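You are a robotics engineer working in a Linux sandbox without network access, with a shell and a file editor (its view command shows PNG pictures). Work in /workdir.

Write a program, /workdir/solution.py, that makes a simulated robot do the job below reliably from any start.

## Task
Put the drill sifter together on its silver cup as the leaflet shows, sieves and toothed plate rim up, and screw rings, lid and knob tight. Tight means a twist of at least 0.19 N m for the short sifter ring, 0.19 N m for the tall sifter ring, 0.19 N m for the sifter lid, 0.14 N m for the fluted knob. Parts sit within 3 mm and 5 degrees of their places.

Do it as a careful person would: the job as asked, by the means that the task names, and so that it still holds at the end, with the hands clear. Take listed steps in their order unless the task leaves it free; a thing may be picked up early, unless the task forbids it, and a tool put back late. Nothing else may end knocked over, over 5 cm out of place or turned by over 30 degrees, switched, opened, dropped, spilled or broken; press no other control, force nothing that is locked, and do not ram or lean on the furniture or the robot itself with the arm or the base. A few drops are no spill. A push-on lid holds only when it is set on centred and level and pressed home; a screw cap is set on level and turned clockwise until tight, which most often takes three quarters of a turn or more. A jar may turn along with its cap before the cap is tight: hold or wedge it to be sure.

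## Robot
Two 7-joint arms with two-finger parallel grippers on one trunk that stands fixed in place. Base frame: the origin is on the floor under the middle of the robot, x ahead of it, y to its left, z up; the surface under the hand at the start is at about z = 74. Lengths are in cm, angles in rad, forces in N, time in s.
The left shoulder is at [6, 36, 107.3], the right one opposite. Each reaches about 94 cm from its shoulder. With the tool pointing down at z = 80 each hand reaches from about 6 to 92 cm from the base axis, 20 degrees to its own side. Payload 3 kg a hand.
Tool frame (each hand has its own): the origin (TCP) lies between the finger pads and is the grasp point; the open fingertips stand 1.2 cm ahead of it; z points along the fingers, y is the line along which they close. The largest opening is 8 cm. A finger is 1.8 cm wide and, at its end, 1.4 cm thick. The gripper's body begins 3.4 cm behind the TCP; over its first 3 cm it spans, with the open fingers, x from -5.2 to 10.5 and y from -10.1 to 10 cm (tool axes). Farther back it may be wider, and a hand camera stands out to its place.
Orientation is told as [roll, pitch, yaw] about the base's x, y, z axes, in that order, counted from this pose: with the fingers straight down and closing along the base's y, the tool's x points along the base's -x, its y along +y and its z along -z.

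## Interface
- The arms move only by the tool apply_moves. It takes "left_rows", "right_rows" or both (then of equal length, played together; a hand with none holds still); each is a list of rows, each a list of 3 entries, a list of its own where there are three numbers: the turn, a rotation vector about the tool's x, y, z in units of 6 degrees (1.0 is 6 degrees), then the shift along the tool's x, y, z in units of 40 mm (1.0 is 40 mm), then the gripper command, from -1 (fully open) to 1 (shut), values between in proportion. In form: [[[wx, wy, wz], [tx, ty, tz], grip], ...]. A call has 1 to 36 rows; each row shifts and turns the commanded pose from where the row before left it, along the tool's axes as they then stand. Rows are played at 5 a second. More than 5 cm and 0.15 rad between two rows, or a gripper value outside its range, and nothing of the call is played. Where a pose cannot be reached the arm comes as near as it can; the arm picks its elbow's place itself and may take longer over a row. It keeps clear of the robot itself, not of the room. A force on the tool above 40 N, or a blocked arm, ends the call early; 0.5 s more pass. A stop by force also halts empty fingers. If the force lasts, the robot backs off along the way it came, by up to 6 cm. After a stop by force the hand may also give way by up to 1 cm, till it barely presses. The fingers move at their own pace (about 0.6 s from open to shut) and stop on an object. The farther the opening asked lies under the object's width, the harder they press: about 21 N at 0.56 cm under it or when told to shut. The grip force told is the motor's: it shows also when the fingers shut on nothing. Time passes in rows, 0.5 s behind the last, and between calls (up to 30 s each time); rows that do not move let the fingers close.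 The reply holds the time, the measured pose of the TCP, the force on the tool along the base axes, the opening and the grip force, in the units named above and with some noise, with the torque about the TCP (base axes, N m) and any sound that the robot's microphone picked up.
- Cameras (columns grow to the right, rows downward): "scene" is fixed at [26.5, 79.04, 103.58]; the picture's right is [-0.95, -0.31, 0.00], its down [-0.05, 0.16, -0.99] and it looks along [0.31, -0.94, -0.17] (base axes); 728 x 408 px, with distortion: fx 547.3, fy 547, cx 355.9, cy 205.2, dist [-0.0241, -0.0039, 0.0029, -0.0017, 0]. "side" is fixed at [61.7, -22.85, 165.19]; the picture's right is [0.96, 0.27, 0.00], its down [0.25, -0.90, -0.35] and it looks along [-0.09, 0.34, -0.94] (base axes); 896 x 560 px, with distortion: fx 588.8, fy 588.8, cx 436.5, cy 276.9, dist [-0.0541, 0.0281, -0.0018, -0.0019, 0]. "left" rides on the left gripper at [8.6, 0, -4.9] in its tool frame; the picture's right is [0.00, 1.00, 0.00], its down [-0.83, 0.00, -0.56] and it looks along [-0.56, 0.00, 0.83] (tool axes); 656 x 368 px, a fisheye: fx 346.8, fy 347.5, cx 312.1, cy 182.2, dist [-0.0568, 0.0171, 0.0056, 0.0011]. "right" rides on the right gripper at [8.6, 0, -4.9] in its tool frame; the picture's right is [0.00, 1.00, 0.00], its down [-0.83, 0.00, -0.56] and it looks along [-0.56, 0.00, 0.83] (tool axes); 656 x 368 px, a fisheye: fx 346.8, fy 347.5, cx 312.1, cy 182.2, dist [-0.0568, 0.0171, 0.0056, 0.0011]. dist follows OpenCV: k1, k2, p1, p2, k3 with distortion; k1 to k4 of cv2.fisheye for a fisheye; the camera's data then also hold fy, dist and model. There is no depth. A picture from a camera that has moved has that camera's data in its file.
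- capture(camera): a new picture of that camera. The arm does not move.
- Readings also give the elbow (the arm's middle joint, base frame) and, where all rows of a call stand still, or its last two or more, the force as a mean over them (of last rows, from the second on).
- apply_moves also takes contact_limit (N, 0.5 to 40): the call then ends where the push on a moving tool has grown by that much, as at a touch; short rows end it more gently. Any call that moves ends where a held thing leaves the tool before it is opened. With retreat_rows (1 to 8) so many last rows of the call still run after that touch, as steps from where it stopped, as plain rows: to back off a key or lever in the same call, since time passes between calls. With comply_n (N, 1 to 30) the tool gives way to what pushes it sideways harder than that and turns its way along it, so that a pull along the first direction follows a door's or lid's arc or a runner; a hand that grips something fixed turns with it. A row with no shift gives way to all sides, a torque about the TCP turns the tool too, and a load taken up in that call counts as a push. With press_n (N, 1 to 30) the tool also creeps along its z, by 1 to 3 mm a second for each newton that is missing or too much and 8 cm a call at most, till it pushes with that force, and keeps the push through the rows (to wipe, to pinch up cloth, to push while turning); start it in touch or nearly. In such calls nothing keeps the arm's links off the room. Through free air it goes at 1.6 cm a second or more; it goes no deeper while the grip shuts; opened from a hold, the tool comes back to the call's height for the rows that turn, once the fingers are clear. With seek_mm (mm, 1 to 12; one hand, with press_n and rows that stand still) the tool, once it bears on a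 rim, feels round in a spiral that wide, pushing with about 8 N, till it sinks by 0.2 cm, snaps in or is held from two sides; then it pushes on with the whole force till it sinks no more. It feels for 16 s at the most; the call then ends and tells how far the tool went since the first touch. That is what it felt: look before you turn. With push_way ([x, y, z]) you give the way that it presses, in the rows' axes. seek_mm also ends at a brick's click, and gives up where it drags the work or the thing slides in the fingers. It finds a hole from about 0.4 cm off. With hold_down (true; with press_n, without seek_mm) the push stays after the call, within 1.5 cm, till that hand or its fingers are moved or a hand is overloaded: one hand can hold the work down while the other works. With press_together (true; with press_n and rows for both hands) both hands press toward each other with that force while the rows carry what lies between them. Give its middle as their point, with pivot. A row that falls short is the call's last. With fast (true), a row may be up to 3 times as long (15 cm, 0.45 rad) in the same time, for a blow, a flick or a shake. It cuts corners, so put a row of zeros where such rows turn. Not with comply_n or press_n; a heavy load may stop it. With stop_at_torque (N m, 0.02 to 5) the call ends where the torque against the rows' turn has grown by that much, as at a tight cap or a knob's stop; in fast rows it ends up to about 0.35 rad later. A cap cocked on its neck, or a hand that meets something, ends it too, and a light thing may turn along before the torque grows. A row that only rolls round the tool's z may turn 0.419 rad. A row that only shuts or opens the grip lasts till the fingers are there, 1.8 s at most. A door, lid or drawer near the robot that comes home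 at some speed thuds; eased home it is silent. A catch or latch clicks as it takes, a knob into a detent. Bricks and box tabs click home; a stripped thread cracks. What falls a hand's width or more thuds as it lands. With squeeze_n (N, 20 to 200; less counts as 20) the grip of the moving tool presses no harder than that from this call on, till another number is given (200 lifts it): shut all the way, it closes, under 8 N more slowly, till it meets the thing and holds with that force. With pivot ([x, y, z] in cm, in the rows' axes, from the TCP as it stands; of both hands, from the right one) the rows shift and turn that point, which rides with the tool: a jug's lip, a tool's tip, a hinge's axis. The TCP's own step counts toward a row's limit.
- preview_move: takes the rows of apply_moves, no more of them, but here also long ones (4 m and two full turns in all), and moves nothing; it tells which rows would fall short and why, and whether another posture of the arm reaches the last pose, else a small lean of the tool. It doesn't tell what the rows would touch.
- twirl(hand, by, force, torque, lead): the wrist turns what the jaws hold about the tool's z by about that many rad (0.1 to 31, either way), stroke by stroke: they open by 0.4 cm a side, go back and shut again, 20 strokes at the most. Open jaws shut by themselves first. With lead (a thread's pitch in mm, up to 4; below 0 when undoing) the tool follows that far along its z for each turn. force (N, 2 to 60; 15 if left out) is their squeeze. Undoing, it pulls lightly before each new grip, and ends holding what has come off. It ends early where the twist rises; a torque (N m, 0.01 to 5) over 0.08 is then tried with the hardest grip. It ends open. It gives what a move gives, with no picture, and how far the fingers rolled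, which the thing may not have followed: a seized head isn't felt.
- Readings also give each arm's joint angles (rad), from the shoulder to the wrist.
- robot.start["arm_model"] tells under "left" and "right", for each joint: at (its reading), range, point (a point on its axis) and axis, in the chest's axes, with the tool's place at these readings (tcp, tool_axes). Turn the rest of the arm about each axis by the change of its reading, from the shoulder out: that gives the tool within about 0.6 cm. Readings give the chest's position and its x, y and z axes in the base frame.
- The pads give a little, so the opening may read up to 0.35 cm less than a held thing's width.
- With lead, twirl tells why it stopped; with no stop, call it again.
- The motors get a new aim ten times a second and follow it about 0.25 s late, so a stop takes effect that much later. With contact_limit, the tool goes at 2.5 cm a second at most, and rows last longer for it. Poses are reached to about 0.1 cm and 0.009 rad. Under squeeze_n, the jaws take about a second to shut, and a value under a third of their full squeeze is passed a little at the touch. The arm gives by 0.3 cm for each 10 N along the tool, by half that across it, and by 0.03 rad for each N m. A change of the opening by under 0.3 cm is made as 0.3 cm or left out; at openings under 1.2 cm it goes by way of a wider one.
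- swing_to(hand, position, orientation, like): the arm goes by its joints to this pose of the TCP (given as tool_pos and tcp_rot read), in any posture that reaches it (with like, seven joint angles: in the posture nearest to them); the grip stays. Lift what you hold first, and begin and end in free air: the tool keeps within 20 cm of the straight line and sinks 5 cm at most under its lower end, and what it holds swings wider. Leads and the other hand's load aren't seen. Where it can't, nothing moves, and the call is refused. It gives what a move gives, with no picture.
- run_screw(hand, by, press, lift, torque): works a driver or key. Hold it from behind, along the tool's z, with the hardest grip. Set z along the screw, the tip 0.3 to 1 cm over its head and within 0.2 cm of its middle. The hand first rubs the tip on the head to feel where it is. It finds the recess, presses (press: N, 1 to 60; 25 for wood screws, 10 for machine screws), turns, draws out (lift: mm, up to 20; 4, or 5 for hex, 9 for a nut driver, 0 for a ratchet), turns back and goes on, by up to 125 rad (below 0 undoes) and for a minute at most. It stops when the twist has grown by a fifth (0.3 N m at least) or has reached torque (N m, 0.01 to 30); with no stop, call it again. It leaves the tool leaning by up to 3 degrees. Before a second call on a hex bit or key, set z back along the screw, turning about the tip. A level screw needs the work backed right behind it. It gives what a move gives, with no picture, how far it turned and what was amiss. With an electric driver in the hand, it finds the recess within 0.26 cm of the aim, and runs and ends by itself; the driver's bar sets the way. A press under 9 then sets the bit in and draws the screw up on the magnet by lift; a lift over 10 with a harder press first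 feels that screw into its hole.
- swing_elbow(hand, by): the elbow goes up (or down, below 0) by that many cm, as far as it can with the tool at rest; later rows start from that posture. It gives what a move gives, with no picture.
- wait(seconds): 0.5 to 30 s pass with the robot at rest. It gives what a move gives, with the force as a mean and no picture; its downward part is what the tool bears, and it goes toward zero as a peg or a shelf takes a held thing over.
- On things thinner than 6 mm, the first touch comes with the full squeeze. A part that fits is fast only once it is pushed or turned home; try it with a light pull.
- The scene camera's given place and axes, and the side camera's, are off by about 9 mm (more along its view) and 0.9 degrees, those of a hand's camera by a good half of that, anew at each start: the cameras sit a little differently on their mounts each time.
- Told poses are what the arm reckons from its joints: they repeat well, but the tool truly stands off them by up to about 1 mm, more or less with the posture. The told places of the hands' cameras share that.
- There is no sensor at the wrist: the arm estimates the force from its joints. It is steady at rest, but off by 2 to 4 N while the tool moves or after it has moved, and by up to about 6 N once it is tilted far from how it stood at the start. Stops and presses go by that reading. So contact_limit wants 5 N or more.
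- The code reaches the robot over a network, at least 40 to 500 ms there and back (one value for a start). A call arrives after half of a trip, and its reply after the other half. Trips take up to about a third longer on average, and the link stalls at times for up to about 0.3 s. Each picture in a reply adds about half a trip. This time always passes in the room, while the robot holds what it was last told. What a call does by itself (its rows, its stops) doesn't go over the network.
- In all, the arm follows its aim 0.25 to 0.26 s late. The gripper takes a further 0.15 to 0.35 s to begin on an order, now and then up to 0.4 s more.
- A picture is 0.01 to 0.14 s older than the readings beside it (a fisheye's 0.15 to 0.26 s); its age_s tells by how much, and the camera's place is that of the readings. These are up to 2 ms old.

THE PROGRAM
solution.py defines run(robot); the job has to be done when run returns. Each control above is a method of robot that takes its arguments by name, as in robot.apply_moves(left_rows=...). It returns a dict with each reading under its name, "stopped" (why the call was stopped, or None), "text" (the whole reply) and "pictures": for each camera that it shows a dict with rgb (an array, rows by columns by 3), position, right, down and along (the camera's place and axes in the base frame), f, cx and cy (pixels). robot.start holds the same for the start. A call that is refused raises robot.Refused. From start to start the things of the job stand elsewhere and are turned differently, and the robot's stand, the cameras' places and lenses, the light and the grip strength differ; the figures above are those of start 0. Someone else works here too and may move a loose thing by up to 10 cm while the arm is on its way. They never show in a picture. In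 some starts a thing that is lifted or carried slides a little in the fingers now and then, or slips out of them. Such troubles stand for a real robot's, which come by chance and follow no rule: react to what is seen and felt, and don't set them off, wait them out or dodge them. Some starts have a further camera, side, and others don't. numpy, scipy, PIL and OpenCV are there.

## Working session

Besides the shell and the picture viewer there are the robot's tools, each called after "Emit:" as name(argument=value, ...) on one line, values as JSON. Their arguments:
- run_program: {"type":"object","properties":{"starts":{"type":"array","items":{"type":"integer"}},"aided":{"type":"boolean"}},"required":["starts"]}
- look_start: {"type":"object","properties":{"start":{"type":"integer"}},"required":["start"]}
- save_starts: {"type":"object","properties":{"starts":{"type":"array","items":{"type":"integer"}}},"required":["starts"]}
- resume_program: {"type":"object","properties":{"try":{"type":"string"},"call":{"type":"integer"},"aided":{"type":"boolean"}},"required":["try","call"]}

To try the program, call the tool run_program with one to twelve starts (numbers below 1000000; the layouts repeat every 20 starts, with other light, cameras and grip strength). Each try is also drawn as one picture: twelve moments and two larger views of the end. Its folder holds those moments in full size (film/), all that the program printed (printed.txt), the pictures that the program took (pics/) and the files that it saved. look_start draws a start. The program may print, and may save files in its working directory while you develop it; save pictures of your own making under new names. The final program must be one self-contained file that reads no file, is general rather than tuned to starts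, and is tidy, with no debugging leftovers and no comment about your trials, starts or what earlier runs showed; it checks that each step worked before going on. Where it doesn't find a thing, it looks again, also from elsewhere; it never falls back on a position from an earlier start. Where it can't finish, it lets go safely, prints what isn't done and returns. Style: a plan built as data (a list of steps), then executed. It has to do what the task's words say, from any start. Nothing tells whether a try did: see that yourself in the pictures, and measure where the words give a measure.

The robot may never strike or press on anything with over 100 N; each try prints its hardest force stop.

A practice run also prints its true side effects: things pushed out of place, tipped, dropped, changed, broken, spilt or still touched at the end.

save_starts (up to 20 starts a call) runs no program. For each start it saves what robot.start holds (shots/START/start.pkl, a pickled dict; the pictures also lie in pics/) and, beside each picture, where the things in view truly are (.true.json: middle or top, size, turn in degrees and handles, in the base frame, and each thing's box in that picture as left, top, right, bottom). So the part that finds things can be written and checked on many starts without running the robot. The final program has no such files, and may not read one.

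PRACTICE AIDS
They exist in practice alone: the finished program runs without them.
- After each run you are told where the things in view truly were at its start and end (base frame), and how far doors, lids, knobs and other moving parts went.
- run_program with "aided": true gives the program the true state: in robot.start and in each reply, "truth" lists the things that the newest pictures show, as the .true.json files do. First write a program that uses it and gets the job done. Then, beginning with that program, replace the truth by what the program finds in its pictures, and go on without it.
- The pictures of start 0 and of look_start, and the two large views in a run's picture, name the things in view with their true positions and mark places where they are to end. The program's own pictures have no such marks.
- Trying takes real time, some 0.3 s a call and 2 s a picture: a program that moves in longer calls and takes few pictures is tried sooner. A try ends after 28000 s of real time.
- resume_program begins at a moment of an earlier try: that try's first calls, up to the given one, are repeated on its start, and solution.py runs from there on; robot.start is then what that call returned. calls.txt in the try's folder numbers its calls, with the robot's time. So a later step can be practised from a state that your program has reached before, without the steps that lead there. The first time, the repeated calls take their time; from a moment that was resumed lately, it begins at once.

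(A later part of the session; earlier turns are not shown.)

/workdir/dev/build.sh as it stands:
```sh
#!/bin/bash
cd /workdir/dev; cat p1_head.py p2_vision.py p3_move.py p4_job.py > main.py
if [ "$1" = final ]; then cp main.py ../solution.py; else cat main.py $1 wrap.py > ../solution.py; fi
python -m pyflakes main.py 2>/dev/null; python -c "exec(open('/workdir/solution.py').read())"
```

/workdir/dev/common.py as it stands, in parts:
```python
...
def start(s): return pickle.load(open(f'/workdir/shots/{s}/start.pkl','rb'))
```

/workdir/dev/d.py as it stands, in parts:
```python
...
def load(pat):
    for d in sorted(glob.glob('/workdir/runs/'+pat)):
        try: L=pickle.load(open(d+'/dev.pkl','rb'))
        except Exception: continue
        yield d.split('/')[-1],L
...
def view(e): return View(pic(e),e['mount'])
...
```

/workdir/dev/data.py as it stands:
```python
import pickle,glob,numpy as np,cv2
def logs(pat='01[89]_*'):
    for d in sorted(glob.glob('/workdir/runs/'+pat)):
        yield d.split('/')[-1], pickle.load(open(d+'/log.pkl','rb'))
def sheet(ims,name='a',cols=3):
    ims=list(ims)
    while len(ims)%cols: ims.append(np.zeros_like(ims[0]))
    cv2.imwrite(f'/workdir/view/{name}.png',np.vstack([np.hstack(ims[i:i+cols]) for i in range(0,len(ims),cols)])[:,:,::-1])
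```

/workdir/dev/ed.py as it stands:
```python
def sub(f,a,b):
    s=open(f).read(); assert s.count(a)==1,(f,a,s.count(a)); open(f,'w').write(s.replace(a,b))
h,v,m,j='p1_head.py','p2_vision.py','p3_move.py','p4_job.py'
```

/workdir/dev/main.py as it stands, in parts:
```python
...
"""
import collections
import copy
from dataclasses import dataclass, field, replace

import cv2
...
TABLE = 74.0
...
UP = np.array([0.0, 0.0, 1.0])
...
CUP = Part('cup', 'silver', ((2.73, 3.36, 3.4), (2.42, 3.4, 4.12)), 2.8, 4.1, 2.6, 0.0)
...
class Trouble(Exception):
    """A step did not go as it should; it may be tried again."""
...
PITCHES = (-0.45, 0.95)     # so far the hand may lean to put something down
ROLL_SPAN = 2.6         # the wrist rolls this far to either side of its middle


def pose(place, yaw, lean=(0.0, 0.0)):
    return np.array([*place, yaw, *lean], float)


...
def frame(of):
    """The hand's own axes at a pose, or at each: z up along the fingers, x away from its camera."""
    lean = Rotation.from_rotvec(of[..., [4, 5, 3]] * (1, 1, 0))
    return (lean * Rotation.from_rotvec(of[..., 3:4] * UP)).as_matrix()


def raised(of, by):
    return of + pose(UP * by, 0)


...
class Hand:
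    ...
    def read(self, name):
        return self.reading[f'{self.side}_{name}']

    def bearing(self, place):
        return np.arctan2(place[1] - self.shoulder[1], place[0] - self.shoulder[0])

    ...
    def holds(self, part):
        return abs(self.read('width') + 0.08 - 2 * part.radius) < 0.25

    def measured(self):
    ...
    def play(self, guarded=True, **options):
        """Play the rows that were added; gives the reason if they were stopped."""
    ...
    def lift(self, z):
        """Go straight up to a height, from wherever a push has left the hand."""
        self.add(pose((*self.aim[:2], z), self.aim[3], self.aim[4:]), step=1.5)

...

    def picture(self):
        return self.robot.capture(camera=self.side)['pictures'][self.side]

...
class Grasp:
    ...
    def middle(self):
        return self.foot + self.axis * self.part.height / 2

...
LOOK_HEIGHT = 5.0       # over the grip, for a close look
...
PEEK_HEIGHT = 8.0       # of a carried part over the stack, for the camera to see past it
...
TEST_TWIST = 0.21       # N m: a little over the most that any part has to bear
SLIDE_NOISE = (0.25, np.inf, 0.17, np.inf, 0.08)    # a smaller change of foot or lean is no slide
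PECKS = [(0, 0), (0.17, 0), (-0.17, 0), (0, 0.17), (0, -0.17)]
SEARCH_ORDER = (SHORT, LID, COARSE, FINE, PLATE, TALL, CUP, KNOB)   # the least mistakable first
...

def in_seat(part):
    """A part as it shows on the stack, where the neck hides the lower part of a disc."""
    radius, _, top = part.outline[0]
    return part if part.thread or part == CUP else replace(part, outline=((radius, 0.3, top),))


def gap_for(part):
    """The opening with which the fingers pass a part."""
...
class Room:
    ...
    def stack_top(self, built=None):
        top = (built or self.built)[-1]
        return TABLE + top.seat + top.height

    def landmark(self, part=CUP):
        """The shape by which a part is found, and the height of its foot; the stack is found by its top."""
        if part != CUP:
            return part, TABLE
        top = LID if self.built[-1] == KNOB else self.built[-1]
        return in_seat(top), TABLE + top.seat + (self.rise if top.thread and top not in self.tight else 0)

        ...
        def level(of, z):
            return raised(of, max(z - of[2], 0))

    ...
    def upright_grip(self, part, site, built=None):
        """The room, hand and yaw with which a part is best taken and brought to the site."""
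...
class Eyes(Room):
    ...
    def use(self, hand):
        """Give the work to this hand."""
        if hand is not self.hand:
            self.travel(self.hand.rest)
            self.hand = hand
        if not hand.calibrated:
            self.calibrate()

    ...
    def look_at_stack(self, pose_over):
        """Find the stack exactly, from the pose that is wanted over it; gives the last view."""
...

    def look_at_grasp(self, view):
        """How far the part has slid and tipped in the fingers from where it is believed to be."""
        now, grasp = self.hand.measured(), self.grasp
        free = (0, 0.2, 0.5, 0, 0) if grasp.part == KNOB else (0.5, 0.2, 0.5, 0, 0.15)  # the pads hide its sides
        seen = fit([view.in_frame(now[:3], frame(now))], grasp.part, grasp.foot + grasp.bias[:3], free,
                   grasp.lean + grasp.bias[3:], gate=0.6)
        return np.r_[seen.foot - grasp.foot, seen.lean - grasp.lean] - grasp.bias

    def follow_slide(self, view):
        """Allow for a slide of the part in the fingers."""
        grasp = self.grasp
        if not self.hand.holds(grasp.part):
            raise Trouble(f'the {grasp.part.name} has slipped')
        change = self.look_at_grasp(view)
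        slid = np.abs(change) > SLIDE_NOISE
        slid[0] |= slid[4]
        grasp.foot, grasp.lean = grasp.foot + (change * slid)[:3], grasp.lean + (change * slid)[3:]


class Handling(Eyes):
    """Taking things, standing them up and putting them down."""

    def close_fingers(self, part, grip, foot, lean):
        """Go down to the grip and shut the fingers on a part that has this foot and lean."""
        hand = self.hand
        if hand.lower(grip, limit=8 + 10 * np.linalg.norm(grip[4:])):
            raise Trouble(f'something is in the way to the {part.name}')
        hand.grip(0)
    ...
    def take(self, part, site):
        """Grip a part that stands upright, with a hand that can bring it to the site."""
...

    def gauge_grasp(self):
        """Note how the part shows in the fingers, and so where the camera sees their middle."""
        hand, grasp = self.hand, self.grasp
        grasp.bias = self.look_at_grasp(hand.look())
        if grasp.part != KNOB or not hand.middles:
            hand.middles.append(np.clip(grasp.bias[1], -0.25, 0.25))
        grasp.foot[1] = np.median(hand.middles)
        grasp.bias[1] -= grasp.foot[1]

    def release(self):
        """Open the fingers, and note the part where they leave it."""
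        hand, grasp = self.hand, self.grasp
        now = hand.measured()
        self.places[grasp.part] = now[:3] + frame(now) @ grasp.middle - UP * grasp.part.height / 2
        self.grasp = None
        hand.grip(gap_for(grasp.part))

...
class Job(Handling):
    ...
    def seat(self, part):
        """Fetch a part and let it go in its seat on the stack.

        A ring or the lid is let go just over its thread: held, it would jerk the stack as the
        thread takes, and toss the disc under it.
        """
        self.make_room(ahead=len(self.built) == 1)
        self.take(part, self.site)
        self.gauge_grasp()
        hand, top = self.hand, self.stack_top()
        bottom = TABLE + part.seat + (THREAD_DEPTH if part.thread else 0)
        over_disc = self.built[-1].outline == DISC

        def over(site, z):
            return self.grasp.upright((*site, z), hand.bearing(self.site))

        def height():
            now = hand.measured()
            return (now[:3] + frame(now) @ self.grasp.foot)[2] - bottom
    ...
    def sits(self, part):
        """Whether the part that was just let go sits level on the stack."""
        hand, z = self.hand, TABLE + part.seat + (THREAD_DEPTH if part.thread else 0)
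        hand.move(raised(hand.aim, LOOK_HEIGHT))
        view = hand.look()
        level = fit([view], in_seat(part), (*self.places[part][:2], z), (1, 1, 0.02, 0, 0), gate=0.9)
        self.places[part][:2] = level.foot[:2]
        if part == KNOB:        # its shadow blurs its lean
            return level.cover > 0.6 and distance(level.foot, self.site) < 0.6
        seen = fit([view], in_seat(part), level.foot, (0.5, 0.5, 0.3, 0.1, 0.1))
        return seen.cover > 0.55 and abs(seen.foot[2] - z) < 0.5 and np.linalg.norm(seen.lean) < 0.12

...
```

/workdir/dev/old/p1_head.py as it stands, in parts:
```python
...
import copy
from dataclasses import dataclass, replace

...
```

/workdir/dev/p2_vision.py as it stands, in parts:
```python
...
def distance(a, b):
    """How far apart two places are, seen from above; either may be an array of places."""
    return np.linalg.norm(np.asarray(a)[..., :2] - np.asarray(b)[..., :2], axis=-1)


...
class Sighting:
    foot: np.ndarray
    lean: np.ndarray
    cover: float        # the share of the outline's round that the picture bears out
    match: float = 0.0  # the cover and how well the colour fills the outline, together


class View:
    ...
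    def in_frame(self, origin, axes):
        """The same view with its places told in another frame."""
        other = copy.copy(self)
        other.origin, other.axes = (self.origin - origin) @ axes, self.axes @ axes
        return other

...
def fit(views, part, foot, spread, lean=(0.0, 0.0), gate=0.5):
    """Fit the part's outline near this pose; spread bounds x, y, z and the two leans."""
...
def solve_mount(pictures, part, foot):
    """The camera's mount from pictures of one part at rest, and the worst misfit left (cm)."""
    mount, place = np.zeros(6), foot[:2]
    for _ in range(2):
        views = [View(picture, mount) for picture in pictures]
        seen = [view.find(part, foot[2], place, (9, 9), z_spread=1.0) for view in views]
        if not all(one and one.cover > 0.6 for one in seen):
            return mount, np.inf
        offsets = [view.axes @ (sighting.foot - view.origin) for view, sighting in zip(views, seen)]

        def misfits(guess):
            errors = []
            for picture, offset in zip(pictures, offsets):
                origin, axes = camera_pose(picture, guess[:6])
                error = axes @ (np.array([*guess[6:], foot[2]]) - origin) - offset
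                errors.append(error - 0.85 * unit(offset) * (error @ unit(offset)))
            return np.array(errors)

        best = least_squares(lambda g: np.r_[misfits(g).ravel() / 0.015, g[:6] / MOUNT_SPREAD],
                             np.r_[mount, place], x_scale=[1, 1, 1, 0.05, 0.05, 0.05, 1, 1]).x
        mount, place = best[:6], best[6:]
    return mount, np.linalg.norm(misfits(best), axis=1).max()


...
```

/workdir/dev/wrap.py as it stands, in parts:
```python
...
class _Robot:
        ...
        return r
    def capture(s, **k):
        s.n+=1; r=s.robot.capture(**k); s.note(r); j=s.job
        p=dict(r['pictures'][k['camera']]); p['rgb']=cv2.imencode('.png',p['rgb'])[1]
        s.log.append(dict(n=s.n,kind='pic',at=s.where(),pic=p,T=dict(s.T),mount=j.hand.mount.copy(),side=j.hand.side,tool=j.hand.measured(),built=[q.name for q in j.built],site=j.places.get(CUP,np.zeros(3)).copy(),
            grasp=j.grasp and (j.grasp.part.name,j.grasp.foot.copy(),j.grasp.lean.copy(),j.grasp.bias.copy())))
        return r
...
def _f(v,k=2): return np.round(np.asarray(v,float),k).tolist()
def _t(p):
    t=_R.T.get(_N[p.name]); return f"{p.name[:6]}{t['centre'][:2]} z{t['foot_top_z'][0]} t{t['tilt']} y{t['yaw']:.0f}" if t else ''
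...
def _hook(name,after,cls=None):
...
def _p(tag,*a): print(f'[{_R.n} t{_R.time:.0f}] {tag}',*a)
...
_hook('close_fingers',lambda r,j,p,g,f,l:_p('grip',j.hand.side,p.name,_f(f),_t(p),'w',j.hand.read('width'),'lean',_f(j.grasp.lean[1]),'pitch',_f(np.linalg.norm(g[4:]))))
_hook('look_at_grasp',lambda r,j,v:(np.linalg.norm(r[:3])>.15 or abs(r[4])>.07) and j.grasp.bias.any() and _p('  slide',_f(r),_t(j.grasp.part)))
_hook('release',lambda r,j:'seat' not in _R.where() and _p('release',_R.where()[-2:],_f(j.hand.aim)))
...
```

```bash
cd /workdir/dev; python - <<'E'
from ed import *
sub(h,"from dataclasses import dataclass, field, replace","from dataclasses import dataclass, replace")
sub(m,"""    lean: np.ndarray
    bias: np.ndarray = field(default_factory=lambda: np.zeros(5))   # of the outline fit, in those
""","""    lean: np.ndarray
""")
sub(j,"""SLIDE_NOISE = (0.25, np.inf, 0.17, np.inf, 0.08)    # a smaller change of foot or lean is no slide
""","")
sub(j,'''def in_seat(part):
    """A part as it shows on the stack, where the neck hides the lower part of a disc."""
    radius, _, top = part.outline[0]
    return part if part.thread or part == CUP else replace(part, outline=((radius, 0.3, top),))


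''','')
sub(j,"return in_seat(top), TABLE","return top, TABLE")
sub(j,"level = fit([view], in_seat(part), (","level = fit([view], part, (")
sub(j,"seen = fit([view], in_seat(part), level.foot","seen = fit([view], part, level.foot")
s=open(j).read()
a=s.index("    def look_at_grasp(self, view):"); b=s.index("class Handling(Eyes):")
s=s[:a]+'''    def follow_slide(self, view):
        """Allow for a slide of the part in the fingers, and for where the camera sees their middle."""
        hand, grasp, now = self.hand, self.grasp, self.hand.measured()
        if not hand.holds(grasp.part):
            raise Trouble(f'the {grasp.part.name} has slipped')
        sunk, tipped = (fit([view.in_frame(now[:3], frame(now))], grasp.part, grasp.foot, free, grasp.lean, gate=0.6)
                        for free in ((0, 0.2, 0.5, 0, 0), (0.5, 0.2, 0.5, 0, 0.15)))
        blur = 0.2 if grasp.part.thread else 0.08       # of the lean: a tall part's wall mirrors the table
        if abs(tipped.lean[1] - grasp.lean[1]) > blur and tipped.cover > sunk.cover + 0.15:
            grasp.foot, grasp.lean = tipped.foot, tipped.lean
        elif sunk.foot[2] < grasp.foot[2] - 0.12:
            grasp.foot[2] = sunk.foot[2]
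        hand.middles.append(np.clip(sunk.foot[1], -0.25, 0.25))
        grasp.foot[1] = np.median(hand.middles)


'''+s[b:]
a=s.index("    def gauge_grasp(self):"); b=s.index("    def release(self):")
s=s[:a]+s[b:]
open(j,'w').write(s)
sub(j,'''        self.take(part, self.site)
        self.gauge_grasp()
        hand, top = self.hand, self.stack_top()
        bottom''','''        top, scout = self.stack_top(), self.upright_grip(part, self.site)[1]
        if scout:       # the empty hand gets closer to the stack, and so finds it more exactly
            self.use(scout)
            self.look_at_stack(lambda site: pose((*site, top + LOOK_HEIGHT), scout.bearing(self.site)))
        scouted = self.places[CUP]
        self.take(part, self.site)
        hand = self.hand
        bottom''')
sub(j,'''        for _ in range(2):
            self.follow_slide(self.look_at_stack(lambda site: over(site, top + PEEK_HEIGHT)))
''','''        for again in (False, True):
            self.follow_slide(self.look_at_stack(lambda site: over(site, top + PEEK_HEIGHT)))
            if hand is scout and not again and distance(self.site, scouted) < 0.25:
                self.places[CUP] = scouted
''')
w='wrap.py'
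sub(w,",j.grasp.lean.copy(),j.grasp.bias.copy())))",",j.grasp.lean.copy())))")
sub(w,"""_hook('look_at_grasp',lambda r,j,v:(np.linalg.norm(r[:3])>.15 or abs(r[4])>.07) and j.grasp.bias.any() and _p('  slide',_f(r),_t(j.grasp.part)))""",
"""_hook('follow_slide',lambda r,j,v:(j.grasp.foot[2]<-j.grasp.part.hold-.1 or abs(j.grasp.lean[1])>.05) and _p('  slide',_f(j.grasp.foot+UP*j.grasp.part.hold),_f(j.grasp.lean),_t(j.grasp.part)))""")
E
./build.sh; python - <<'E'
import sys; sys.path.insert(0,'/workdir/dev')
from d import *
np.set_printoptions(suppress=True,linewidth=200)
st=pickle.load(open(glob.glob('/workdir/shots/*/start.pkl')[0],'rb'))
for side in('left','right'): print(side,[j['range'] for j in st['arm_model'][side]['joints']] if 'joints' in st['arm_model'][side] else st['arm_model'][side])
for name,L in load('031_*'):
    for side in('left','right'):
        q=np.array([e['r'][side+'_joint angles'] for e in L if e['kind']=='move'])
        print(name[4:],side[0],q.min(0).round(1),q.max(0).round(1))
E
```

```text
left {'at': [-0.13334, -0.18727, 0.03334, 2.36335, 0.00733, 0.96534, -0.10472], 'range': [[-2.86234, 2.86234], [-1.72788, 1.72788], [-2.86234, 2.86234], [0.10472, 3.03687], [-2.86234, 2.86234], [-0.57596, 3.12414], [-3.64774, 2.07694]], 'point': [[6.0, 36.0, 0.0], [6.0, 36.0, 0.0], [0.17, 35.22, 31.05], [8.24, 36.02, 32.58], [44.31, 39.76, 17.52], [44.31, 39.76, 17.52], [53.07, 40.68, 6.82]], 'axis': [[0.0, 0.0, -1.0], [-0.1329, 0.9911, 0.0], [0.1845, 0.0247, -0.9825], [-0.1004, 0.9949, 0.0062], [-0.8178, -0.0861, 0.569], [-0.1045, 0.9945, 0.0002], [-0.0001, -0.0002, 1.0]], 'slides': [False, False, False, False, False, False, False], 'tcp': [53.07, 40.68, -3.18], 'tool_axes': [[-1.0, 0.0, -0.0001], [0.0, 1.0, 0.0002], [0.0001, 0.0002, -1.0]]}
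right {'at': [0.23527, 0.18553, 0.07173, 2.0375, -0.01641, 0.91926, 0.31695], 'range': [[-2.86234, 2.86234], [-1.72788, 1.72788], [-2.86234, 2.86234], [0.10472, 3.03687], [-2.86234, 2.86234], [-0.57596, 3.12414], [-3.64774, 2.07694]], 'point': [[6.0, -36.0, 0.0], [6.0, -36.0, 0.0], [11.67, -34.64, 31.06], [19.4, -32.18, 29.54], [53.21, -21.27, 12.8], [53.21, -21.27, 12.8], [61.57, -18.53, 2.1]], 'axis': [[0.0, 0.0, 1.0], [-0.2331, 0.9724, 0.0], [0.1794, 0.043, 0.9828], [-0.3011, 0.9535, 0.0132], [0.7557, 0.247, -0.6066], [-0.3106, 0.9506, 0.0002], [-0.0002, 0.0002, -1.0]], 'slides': [False, False, False, False, False, False, False], 'tcp': [61.57, -18.53, -7.9], 'tool_axes': [[-1.0, 0.0012, 0.0002], [0.0012, 1.0, 0.0002], [-0.0002, 0.0002, -1.0]]}
start10 l [-0.7 -0.8 -0.4  1.5 -1.   0.2 -2.9] [0.5 0.9 1.2 2.7 0.1 1.5 2.1]
start10 r [-0.1 -0.8 -0.4  1.2 -0.3  0.4 -0.9] [0.7 1.  0.3 2.7 0.1 1.2 1.3]
start15 l [ 0.1 -0.9 -0.6  1.2 -0.8  0.3 -3. ] [1.3 1.1 0.9 2.7 0.5 1.5 1.8]
start15 r [-0.9 -0.8 -0.2  2.  -0.7  0.1 -1.2] [0.6 0.7 0.6 2.8 0.3 1.2 1.6]
start36 l [ 0.  -0.8 -0.4  1.5 -0.4  0.6 -0.8] [0.5 0.6 0.4 2.7 0.1 1.5 1.4]
start36 r [-0.8 -0.8 -0.6  1.2 -0.8  0.1 -3.3] [1.1 1.1 0.9 2.7 0.5 1.5 1.7]
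start41 l [-0.2 -0.9 -0.5  1.5 -0.9  0.2 -2.9] [1.2 0.9 1.1 2.9 0.2 1.5 1.9]
start41 r [-0.7 -0.8 -0.2  1.5 -0.7  0.2 -0.6] [0.8 0.8 1.  2.7 0.4 1.5 1.9]
start43 l [-0.3 -0.9 -0.7  1.5 -0.8  0.2 -3.2] [1.3 0.9 0.9 2.7 0.6 1.5 1.8]
start43 r [-0.4 -0.8 -0.4  1.7 -0.9  0.5 -3. ] [0.9 0.8 1.  2.7 0.3 1.2 1.8]
start44 l [-0.1 -0.8 -0.3  1.4 -0.8  0.5 -3.1] [1.1 1.  0.8 2.7 0.3 1.5 1.8]
start44 r [-0.4 -1.  -1.4  1.2 -0.6  0.4 -3.6] [1.7 1.  0.8 2.7 1.  1.3 1.7]
start47 l [-2.5 -0.8 -0.4  1.5 -1.1  0.4 -3.5] [1.1 1.2 2.6 2.7 0.4 1.5 2.1]
start47 r [-0.2 -0.8 -0.3  1.2 -0.9  0.3 -3. ] [1.2 1.  1.  2.7 0.3 1.2 1.8]
start49 l [-0.2 -0.8 -0.5  1.5 -0.8  0.3 -3.1] [1.1 0.8 1.  2.7 0.3 1.5 1.9]
start49 r [-0.3 -0.8 -0.4  1.5 -0.8  0.5 -3. ] [1.  0.9 0.9 2.7 0.3 1.2 1.8]
start53 l [ 0.1 -1.  -0.7  1.4 -0.5  0.3 -0.8] [1.1 0.8 0.5 2.7 0.4 1.5 1.5]
start53 r [-0.6 -1.6 -2.5  1.4 -1.6  0.3 -3.5] [2.9 1.  0.9 2.7 0.7 2.  2.1]
start54 l [-0.8 -0.8 -0.4  1.3 -1.   0.3 -3.1] [0.8 1.1 1.3 2.7 0.2 1.5 2. ]
start54 r [-0.2 -0.8 -0.3  1.4 -0.9  0.4 -3. ] [1.  1.  0.9 2.7 0.2 1.5 1.8]
start6 l [-0.8 -0.8 -0.3  1.2 -1.   0.3 -2.9] [0.7 1.1 1.2 2.7 0.1 1.5 2. ]
start6 r [-0.2 -0.8 -0.2  1.3 -0.4  0.3 -0.3] [ 0.6  1.   0.3  2.7 -0.   1.2  1.5]
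start8 l [-0.7 -0.8 -0.6  1.5 -0.9  0.2 -3.1] [1.2 0.8 1.3 2.7 0.4 1.5 2. ]
start8 r [-0.2 -0.8 -0.3  1.2 -1.1  0.5 -2.9] [1.  1.1 1.1 2.7 0.2 1.5 1.9]
```

```bash
cd /workdir/dev; python - <<'E'
import sys; sys.path.insert(0,'/workdir/dev')
from d import *
np.set_printoptions(suppress=True,linewidth=200)
for pat,side in(('031_start53','right'),('031_start47','left')):
  for name,L in load(pat):
    last=None
    for e in L:
        if e['kind']=='move' and e['side']==side:
            q=np.array(e['r'][side+'_joint angles'])
            if abs(q[0])>1.25 and (last is None or abs(q[0]-last[0])>.25): print(name[4:],e['n'],e['at'],q.round(2),e['aim'][:4].round(1),round(distance(e['aim'],(6,36 if side=='left' else -36))),np.round(e['r'][side+'_elbow']))
            last=q
E
grep -n -A3 -B6 "fell short" ../runs/031_start53/dev.txt | cut -c1-220
```

```text
start53 134 ['look_at_stack', 'travel', 'move'] [ 2.16 -0.76 -1.81  2.31 -1.01  0.92 -2.7 ] [ 53.3 -18.4  88.2   3.7] 50 [ 26. -51. 129.]
start53 138 ['screw_tight', 'stroke', 'press'] [ 2.81 -0.33 -2.5   2.37 -0.38  0.53  2.08] [ 53.2 -18.7  85.3  -1.5] 50 [ 23. -37. 135.]
start53 140 ['_run_code', 'screw_tight', 'stroke'] [ 2.1  -1.   -1.72  2.29 -1.19  1.1  -2.62] [ 53.1 -18.7  88.2   3.7] 50 [ 27. -55. 123.]
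start53 144 ['screw_tight', 'stroke', 'press'] [ 2.8  -0.34 -2.48  2.36 -0.4   0.53  2.08] [ 53.5 -18.7  85.1  -1.5] 51 [ 23. -37. 135.]
start53 146 ['_run_code', 'screw_tight', 'stroke'] [ 2.11 -1.   -1.72  2.28 -1.2   1.11 -2.62] [ 53.6 -18.7  88.2   3.7] 51 [ 27. -55. 123.]
start53 150 ['screw_tight', 'stroke', 'press'] [ 2.81 -0.34 -2.51  2.35 -0.4   0.53  2.08] [ 53.7 -18.8  85.   -1.5] 51 [ 24. -37. 135.]
start53 152 ['_run_code', 'screw_tight', 'stroke'] [ 2.18 -0.75 -1.84  2.3  -0.99  0.91 -0.97] [ 53.8 -18.9  88.    2. ] 51 [ 26. -50. 129.]
start53 156 ['screw_tight', 'stroke', 'press'] [ 2.61 -0.42 -2.31  2.34 -0.57  0.59  2.02] [ 53.9 -18.9  84.8  -1.3] 51 [ 25. -40. 134.]
start53 158 ['_run_code', 'screw_tight', 'stroke'] [ 2.22 -0.66 -1.89  2.3  -0.89  0.83  0.09] [ 53.9 -18.9  88.    0.8] 51 [ 25. -48. 131.]
start53 182 ['take', 'travel', 'move'] [ 2.86 -1.56 -1.57  1.98 -1.57  1.57  1.34] [40.4 12.4 80.9  0.3] 59 [ 39. -37. 108.]
start53 184 ['look_over', 'travel', 'move'] [ 2.11 -1.41 -1.16  2.1  -0.89  1.95  1.25] [ 46. -20. 108.   0.] 43 [ 28. -58. 116.]
start53 188 ['look_over', 'travel', 'move'] [ 1.36  0.38 -0.63  1.61  0.23  1.23  0.69] [ 50.  12. 108.   0.] 65 [ 15. -19. 134.]
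start53 221 ['screw_tight', 'stroke', 'press'] [ 1.39  0.48 -1.01  2.32  0.7   0.66  1.34] [ 54.2 -19.   86.6  -1.5] 51 [ 16. -19. 133.]
start53 227 ['screw_tight', 'stroke', 'press'] [ 1.41  0.52 -1.03  2.3   0.74  0.7   1.31] [ 54.4 -19.   86.3  -1.5] 51 [ 16. -18. 133.]
start53 233 ['screw_tight', 'stroke', 'press'] [ 1.39  0.51 -1.01  2.3   0.72  0.68  1.33] [ 54.5 -19.   86.1  -1.5] 51 [ 16. -18. 133.]
start53 239 ['screw_tight', 'stroke', 'press'] [ 1.35  0.49 -0.97  2.3   0.68  0.67  1.16] [ 54.7 -18.8  86.   -1.3] 52 [ 17. -19. 133.]
start53 259 ['take', 'travel', 'move'] [ 1.3   0.76 -0.48  1.77  0.49  0.74  0.22] [48.9 13.3 80.8  0.3] 65 [ 17. -11. 125.]
start53 275 ['screw_tight', 'stroke', 'press'] [ 1.4   0.46 -1.05  2.28  0.64  0.72  1.38] [ 55.4 -18.8  88.5  -1.5] 52 [ 16. -20. 134.]
start53 281 ['screw_tight', 'stroke', 'press'] [ 1.41  0.48 -1.06  2.27  0.65  0.73  1.37] [ 55.4 -18.7  88.4  -1.5] 52 [ 16. -19. 134.]
start53 287 ['screw_tight', 'stroke', 'press'] [ 1.39  0.46 -1.04  2.27  0.62  0.72  1.39] [ 55.5 -18.7  88.3  -1.5] 52 [ 16. -20. 134.]
start53 293 ['screw_tight', 'stroke', 'press'] [ 1.4   0.48 -1.05  2.27  0.65  0.72  1.37] [ 55.6 -18.7  88.2  -1.5] 53 [ 16. -19. 133.]
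start53 299 ['screw_tight', 'stroke', 'press'] [ 1.4   0.49 -1.06  2.26  0.67  0.74  1.36] [ 55.7 -18.7  88.2  -1.5] 53 [ 16. -19. 133.]
start53 305 ['screw_tight', 'stroke', 'press'] [ 1.4   0.5  -1.05  2.26  0.67  0.74  1.36] [ 55.8 -18.7  88.   -1.5] 53 [ 16. -19. 133.]
start53 311 ['screw_tight', 'stroke', 'press'] [ 1.37  0.48 -1.03  2.26  0.66  0.73  1.36] [ 55.9 -18.7  88.   -1.5] 53 [ 17. -19. 133.]
start47 249 ['screw_tight', 'stroke', 'press'] [-1.75 -0.12  2.44  2.51  0.14  0.55 -3.48] [42.5  7.  88.5 -4.1] 47 [ 13.  27. 138.]
start47 251 ['_run_code', 'screw_tight', 'stroke'] [-1.42 -0.03  2.1   2.5   0.04  0.62  1.79] [42.5  7.  91.6  1.1] 47 [ 12.  30. 139.]
start47 255 ['screw_tight', 'stroke', 'press'] [-1.79 -0.12  2.48  2.51  0.14  0.55 -3.48] [42.5  7.  88.4 -4.1] 47 [ 13.  27. 138.]
start47 257 ['_run_code', 'screw_tight', 'stroke'] [-1.48 -0.04  2.15  2.51  0.05  0.62  1.79] [42.5  7.1 91.5  1.1] 47 [ 12.  30. 139.]
start47 261 ['screw_tight', 'stroke', 'press'] [-1.82 -0.12  2.51  2.5   0.14  0.54 -3.48] [42.5  7.  88.3 -4.1] 47 [ 13.  27. 138.]
start47 279 ['screw_tight', 'stroke', 'press'] [-1.88 -0.12  2.57  2.5   0.13  0.54 -3.48] [42.6  7.  88.1 -4.1] 47 [ 14.  27. 138.]
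start47 281 ['_run_code', 'screw_tight', 'stroke'] [-1.48 -0.05  2.16  2.5   0.07  0.61  1.78] [42.6  7.  91.2  1.1] 47 [ 12.  29. 139.]
start47 285 ['screw_tight', 'stroke', 'press'] [-1.85 -0.12  2.54  2.51  0.14  0.53 -3.49] [42.6  7.  88.  -4.1] 47 [ 14.  27. 138.]
start47 287 ['_run_code', 'screw_tight', 'stroke'] [-1.47 -0.06  2.15  2.5   0.08  0.61  0.6 ] [42.5  7.1 91.  -0. ] 47 [ 12.  29. 139.]
start47 312 ['_run_code', 'travel', 'move'] [-2.52  1.16  2.34  2.67 -0.72  1.5   0.3 ] [ 35.  48. 108.   0.] 31 [-12.  56. 125.]
41-[163 t276]   s29 a1.0 r0.57 h0.02 turned19.4 tall+7 e [-0.1, 0.1] cupyaw 178.0 0.21 T
42-[169 t283]   s29 a1.0 r0.01 h0.02 turned19.4 tall+8 e [-0.1, 0.1] cupyaw 175.0 0.21 T
43-[175 t291]   s29 a1.0 r1.00 h-0.02 turned20.4 tall+7 e [-0.0, 0.2] cupyaw 118.0  
44-[181 t298]   s29 a1.0 r0.01 h0.01 turned20.4 tall+7 e [-0.3, 0.1] cupyaw 115.0 0.21 T
45-[181 t298] DONE tall r[53.9, -18.5] z79.8 t0 y92 shor+5 tall+7 site [54.16, -18.61] cup[53.9, -18.5] z74.0 t0 y115
46-   ! call 182 ['take', 'travel', 'move'] None ['right hand out of reach, approached as far as the arm can: row 8 (row 8: joint 1 at its end (1 is at the shoulder); short by 1.6 cm and 0.017 rad)']
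47:put_on: the right hand fell short
48-[191 t311] survey True lid[51.1, 6.4]e0.4 tooth[40.7, 13.2]e0.4 cup[54.2, -18.6]e0.3 knob[48.9, 13.3]e0.4
49-[195 t319] grip right toothed plate [40.45, 13.38, 74.0] toothe[40.5, 13.5] z74.0 t0 y166 w 4.25 lean -0.0 pitch 0.0
50-[200 t329]   peck True off [0.3, -0.2] z 83.7 t 3 0 est 83.84
```

```bash
cd /workdir/dev; python - <<'E'
from ed import *
sub(h,"import collections\nimport copy\n","import collections\nimport contextlib\nimport copy\n")
sub(m,"ROLL_SPAN = 2.6         # the wrist rolls this far to either side of its middle\n","ROLL_SPAN = 2.6         # the wrist rolls this far to either side of its middle\nPLAIN_POSTURE = [0.0, 0.0, 0.0, 2.3, 0.0, 1.0, 0.0]\n")
sub(m,'''    def picture(self):
''','''    def unwind(self):
        """Swing the arm back into a plain posture, if rolling the wrist has wound it up at the shoulder."""
        if abs(self.read('joint angles')[0]) > 1.6:
            high = raised(self.rest, 4)
            self.lift(high[2])
            self.play()
            with contextlib.suppress(self.robot.Refused):
                self.reading = self.robot.swing_to(hand=self.side, position=high[:3].tolist(),
                                                   orientation=[0, 0, 0], like=PLAIN_POSTURE)
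            self.aim = self.measured()

    def picture(self):
''')
sub(j,'''        """Give the work to this hand."""
''','''        """Give the work to this hand."""
        self.hand.unwind()
''')
sub('wrap.py',"    def capture(s, **k):","""    def swing_to(s, **k):
        s.n+=1; r=s.robot.swing_to(**k); print(f'   swing call {s.n}',s.last[k['hand']+'_joint angles'],'->',r[k['hand']+'_joint angles'],r['stopped'],r[k['hand']+'_tool_pos']); s.last=r; return r
    def capture(s, **k):""")
E
./build.sh; awk 'length>120' main.py; grep -n "joint" ../runs/031_start53/calls.txt | head -3; head -5 ../runs/031_start53/calls.txt | cut -c1-200
```

```text
1 2.4 s apply_moves
2 4.1 s apply_moves
3 4.2 s capture
4 5.6 s apply_moves
5 5.7 s capture
```

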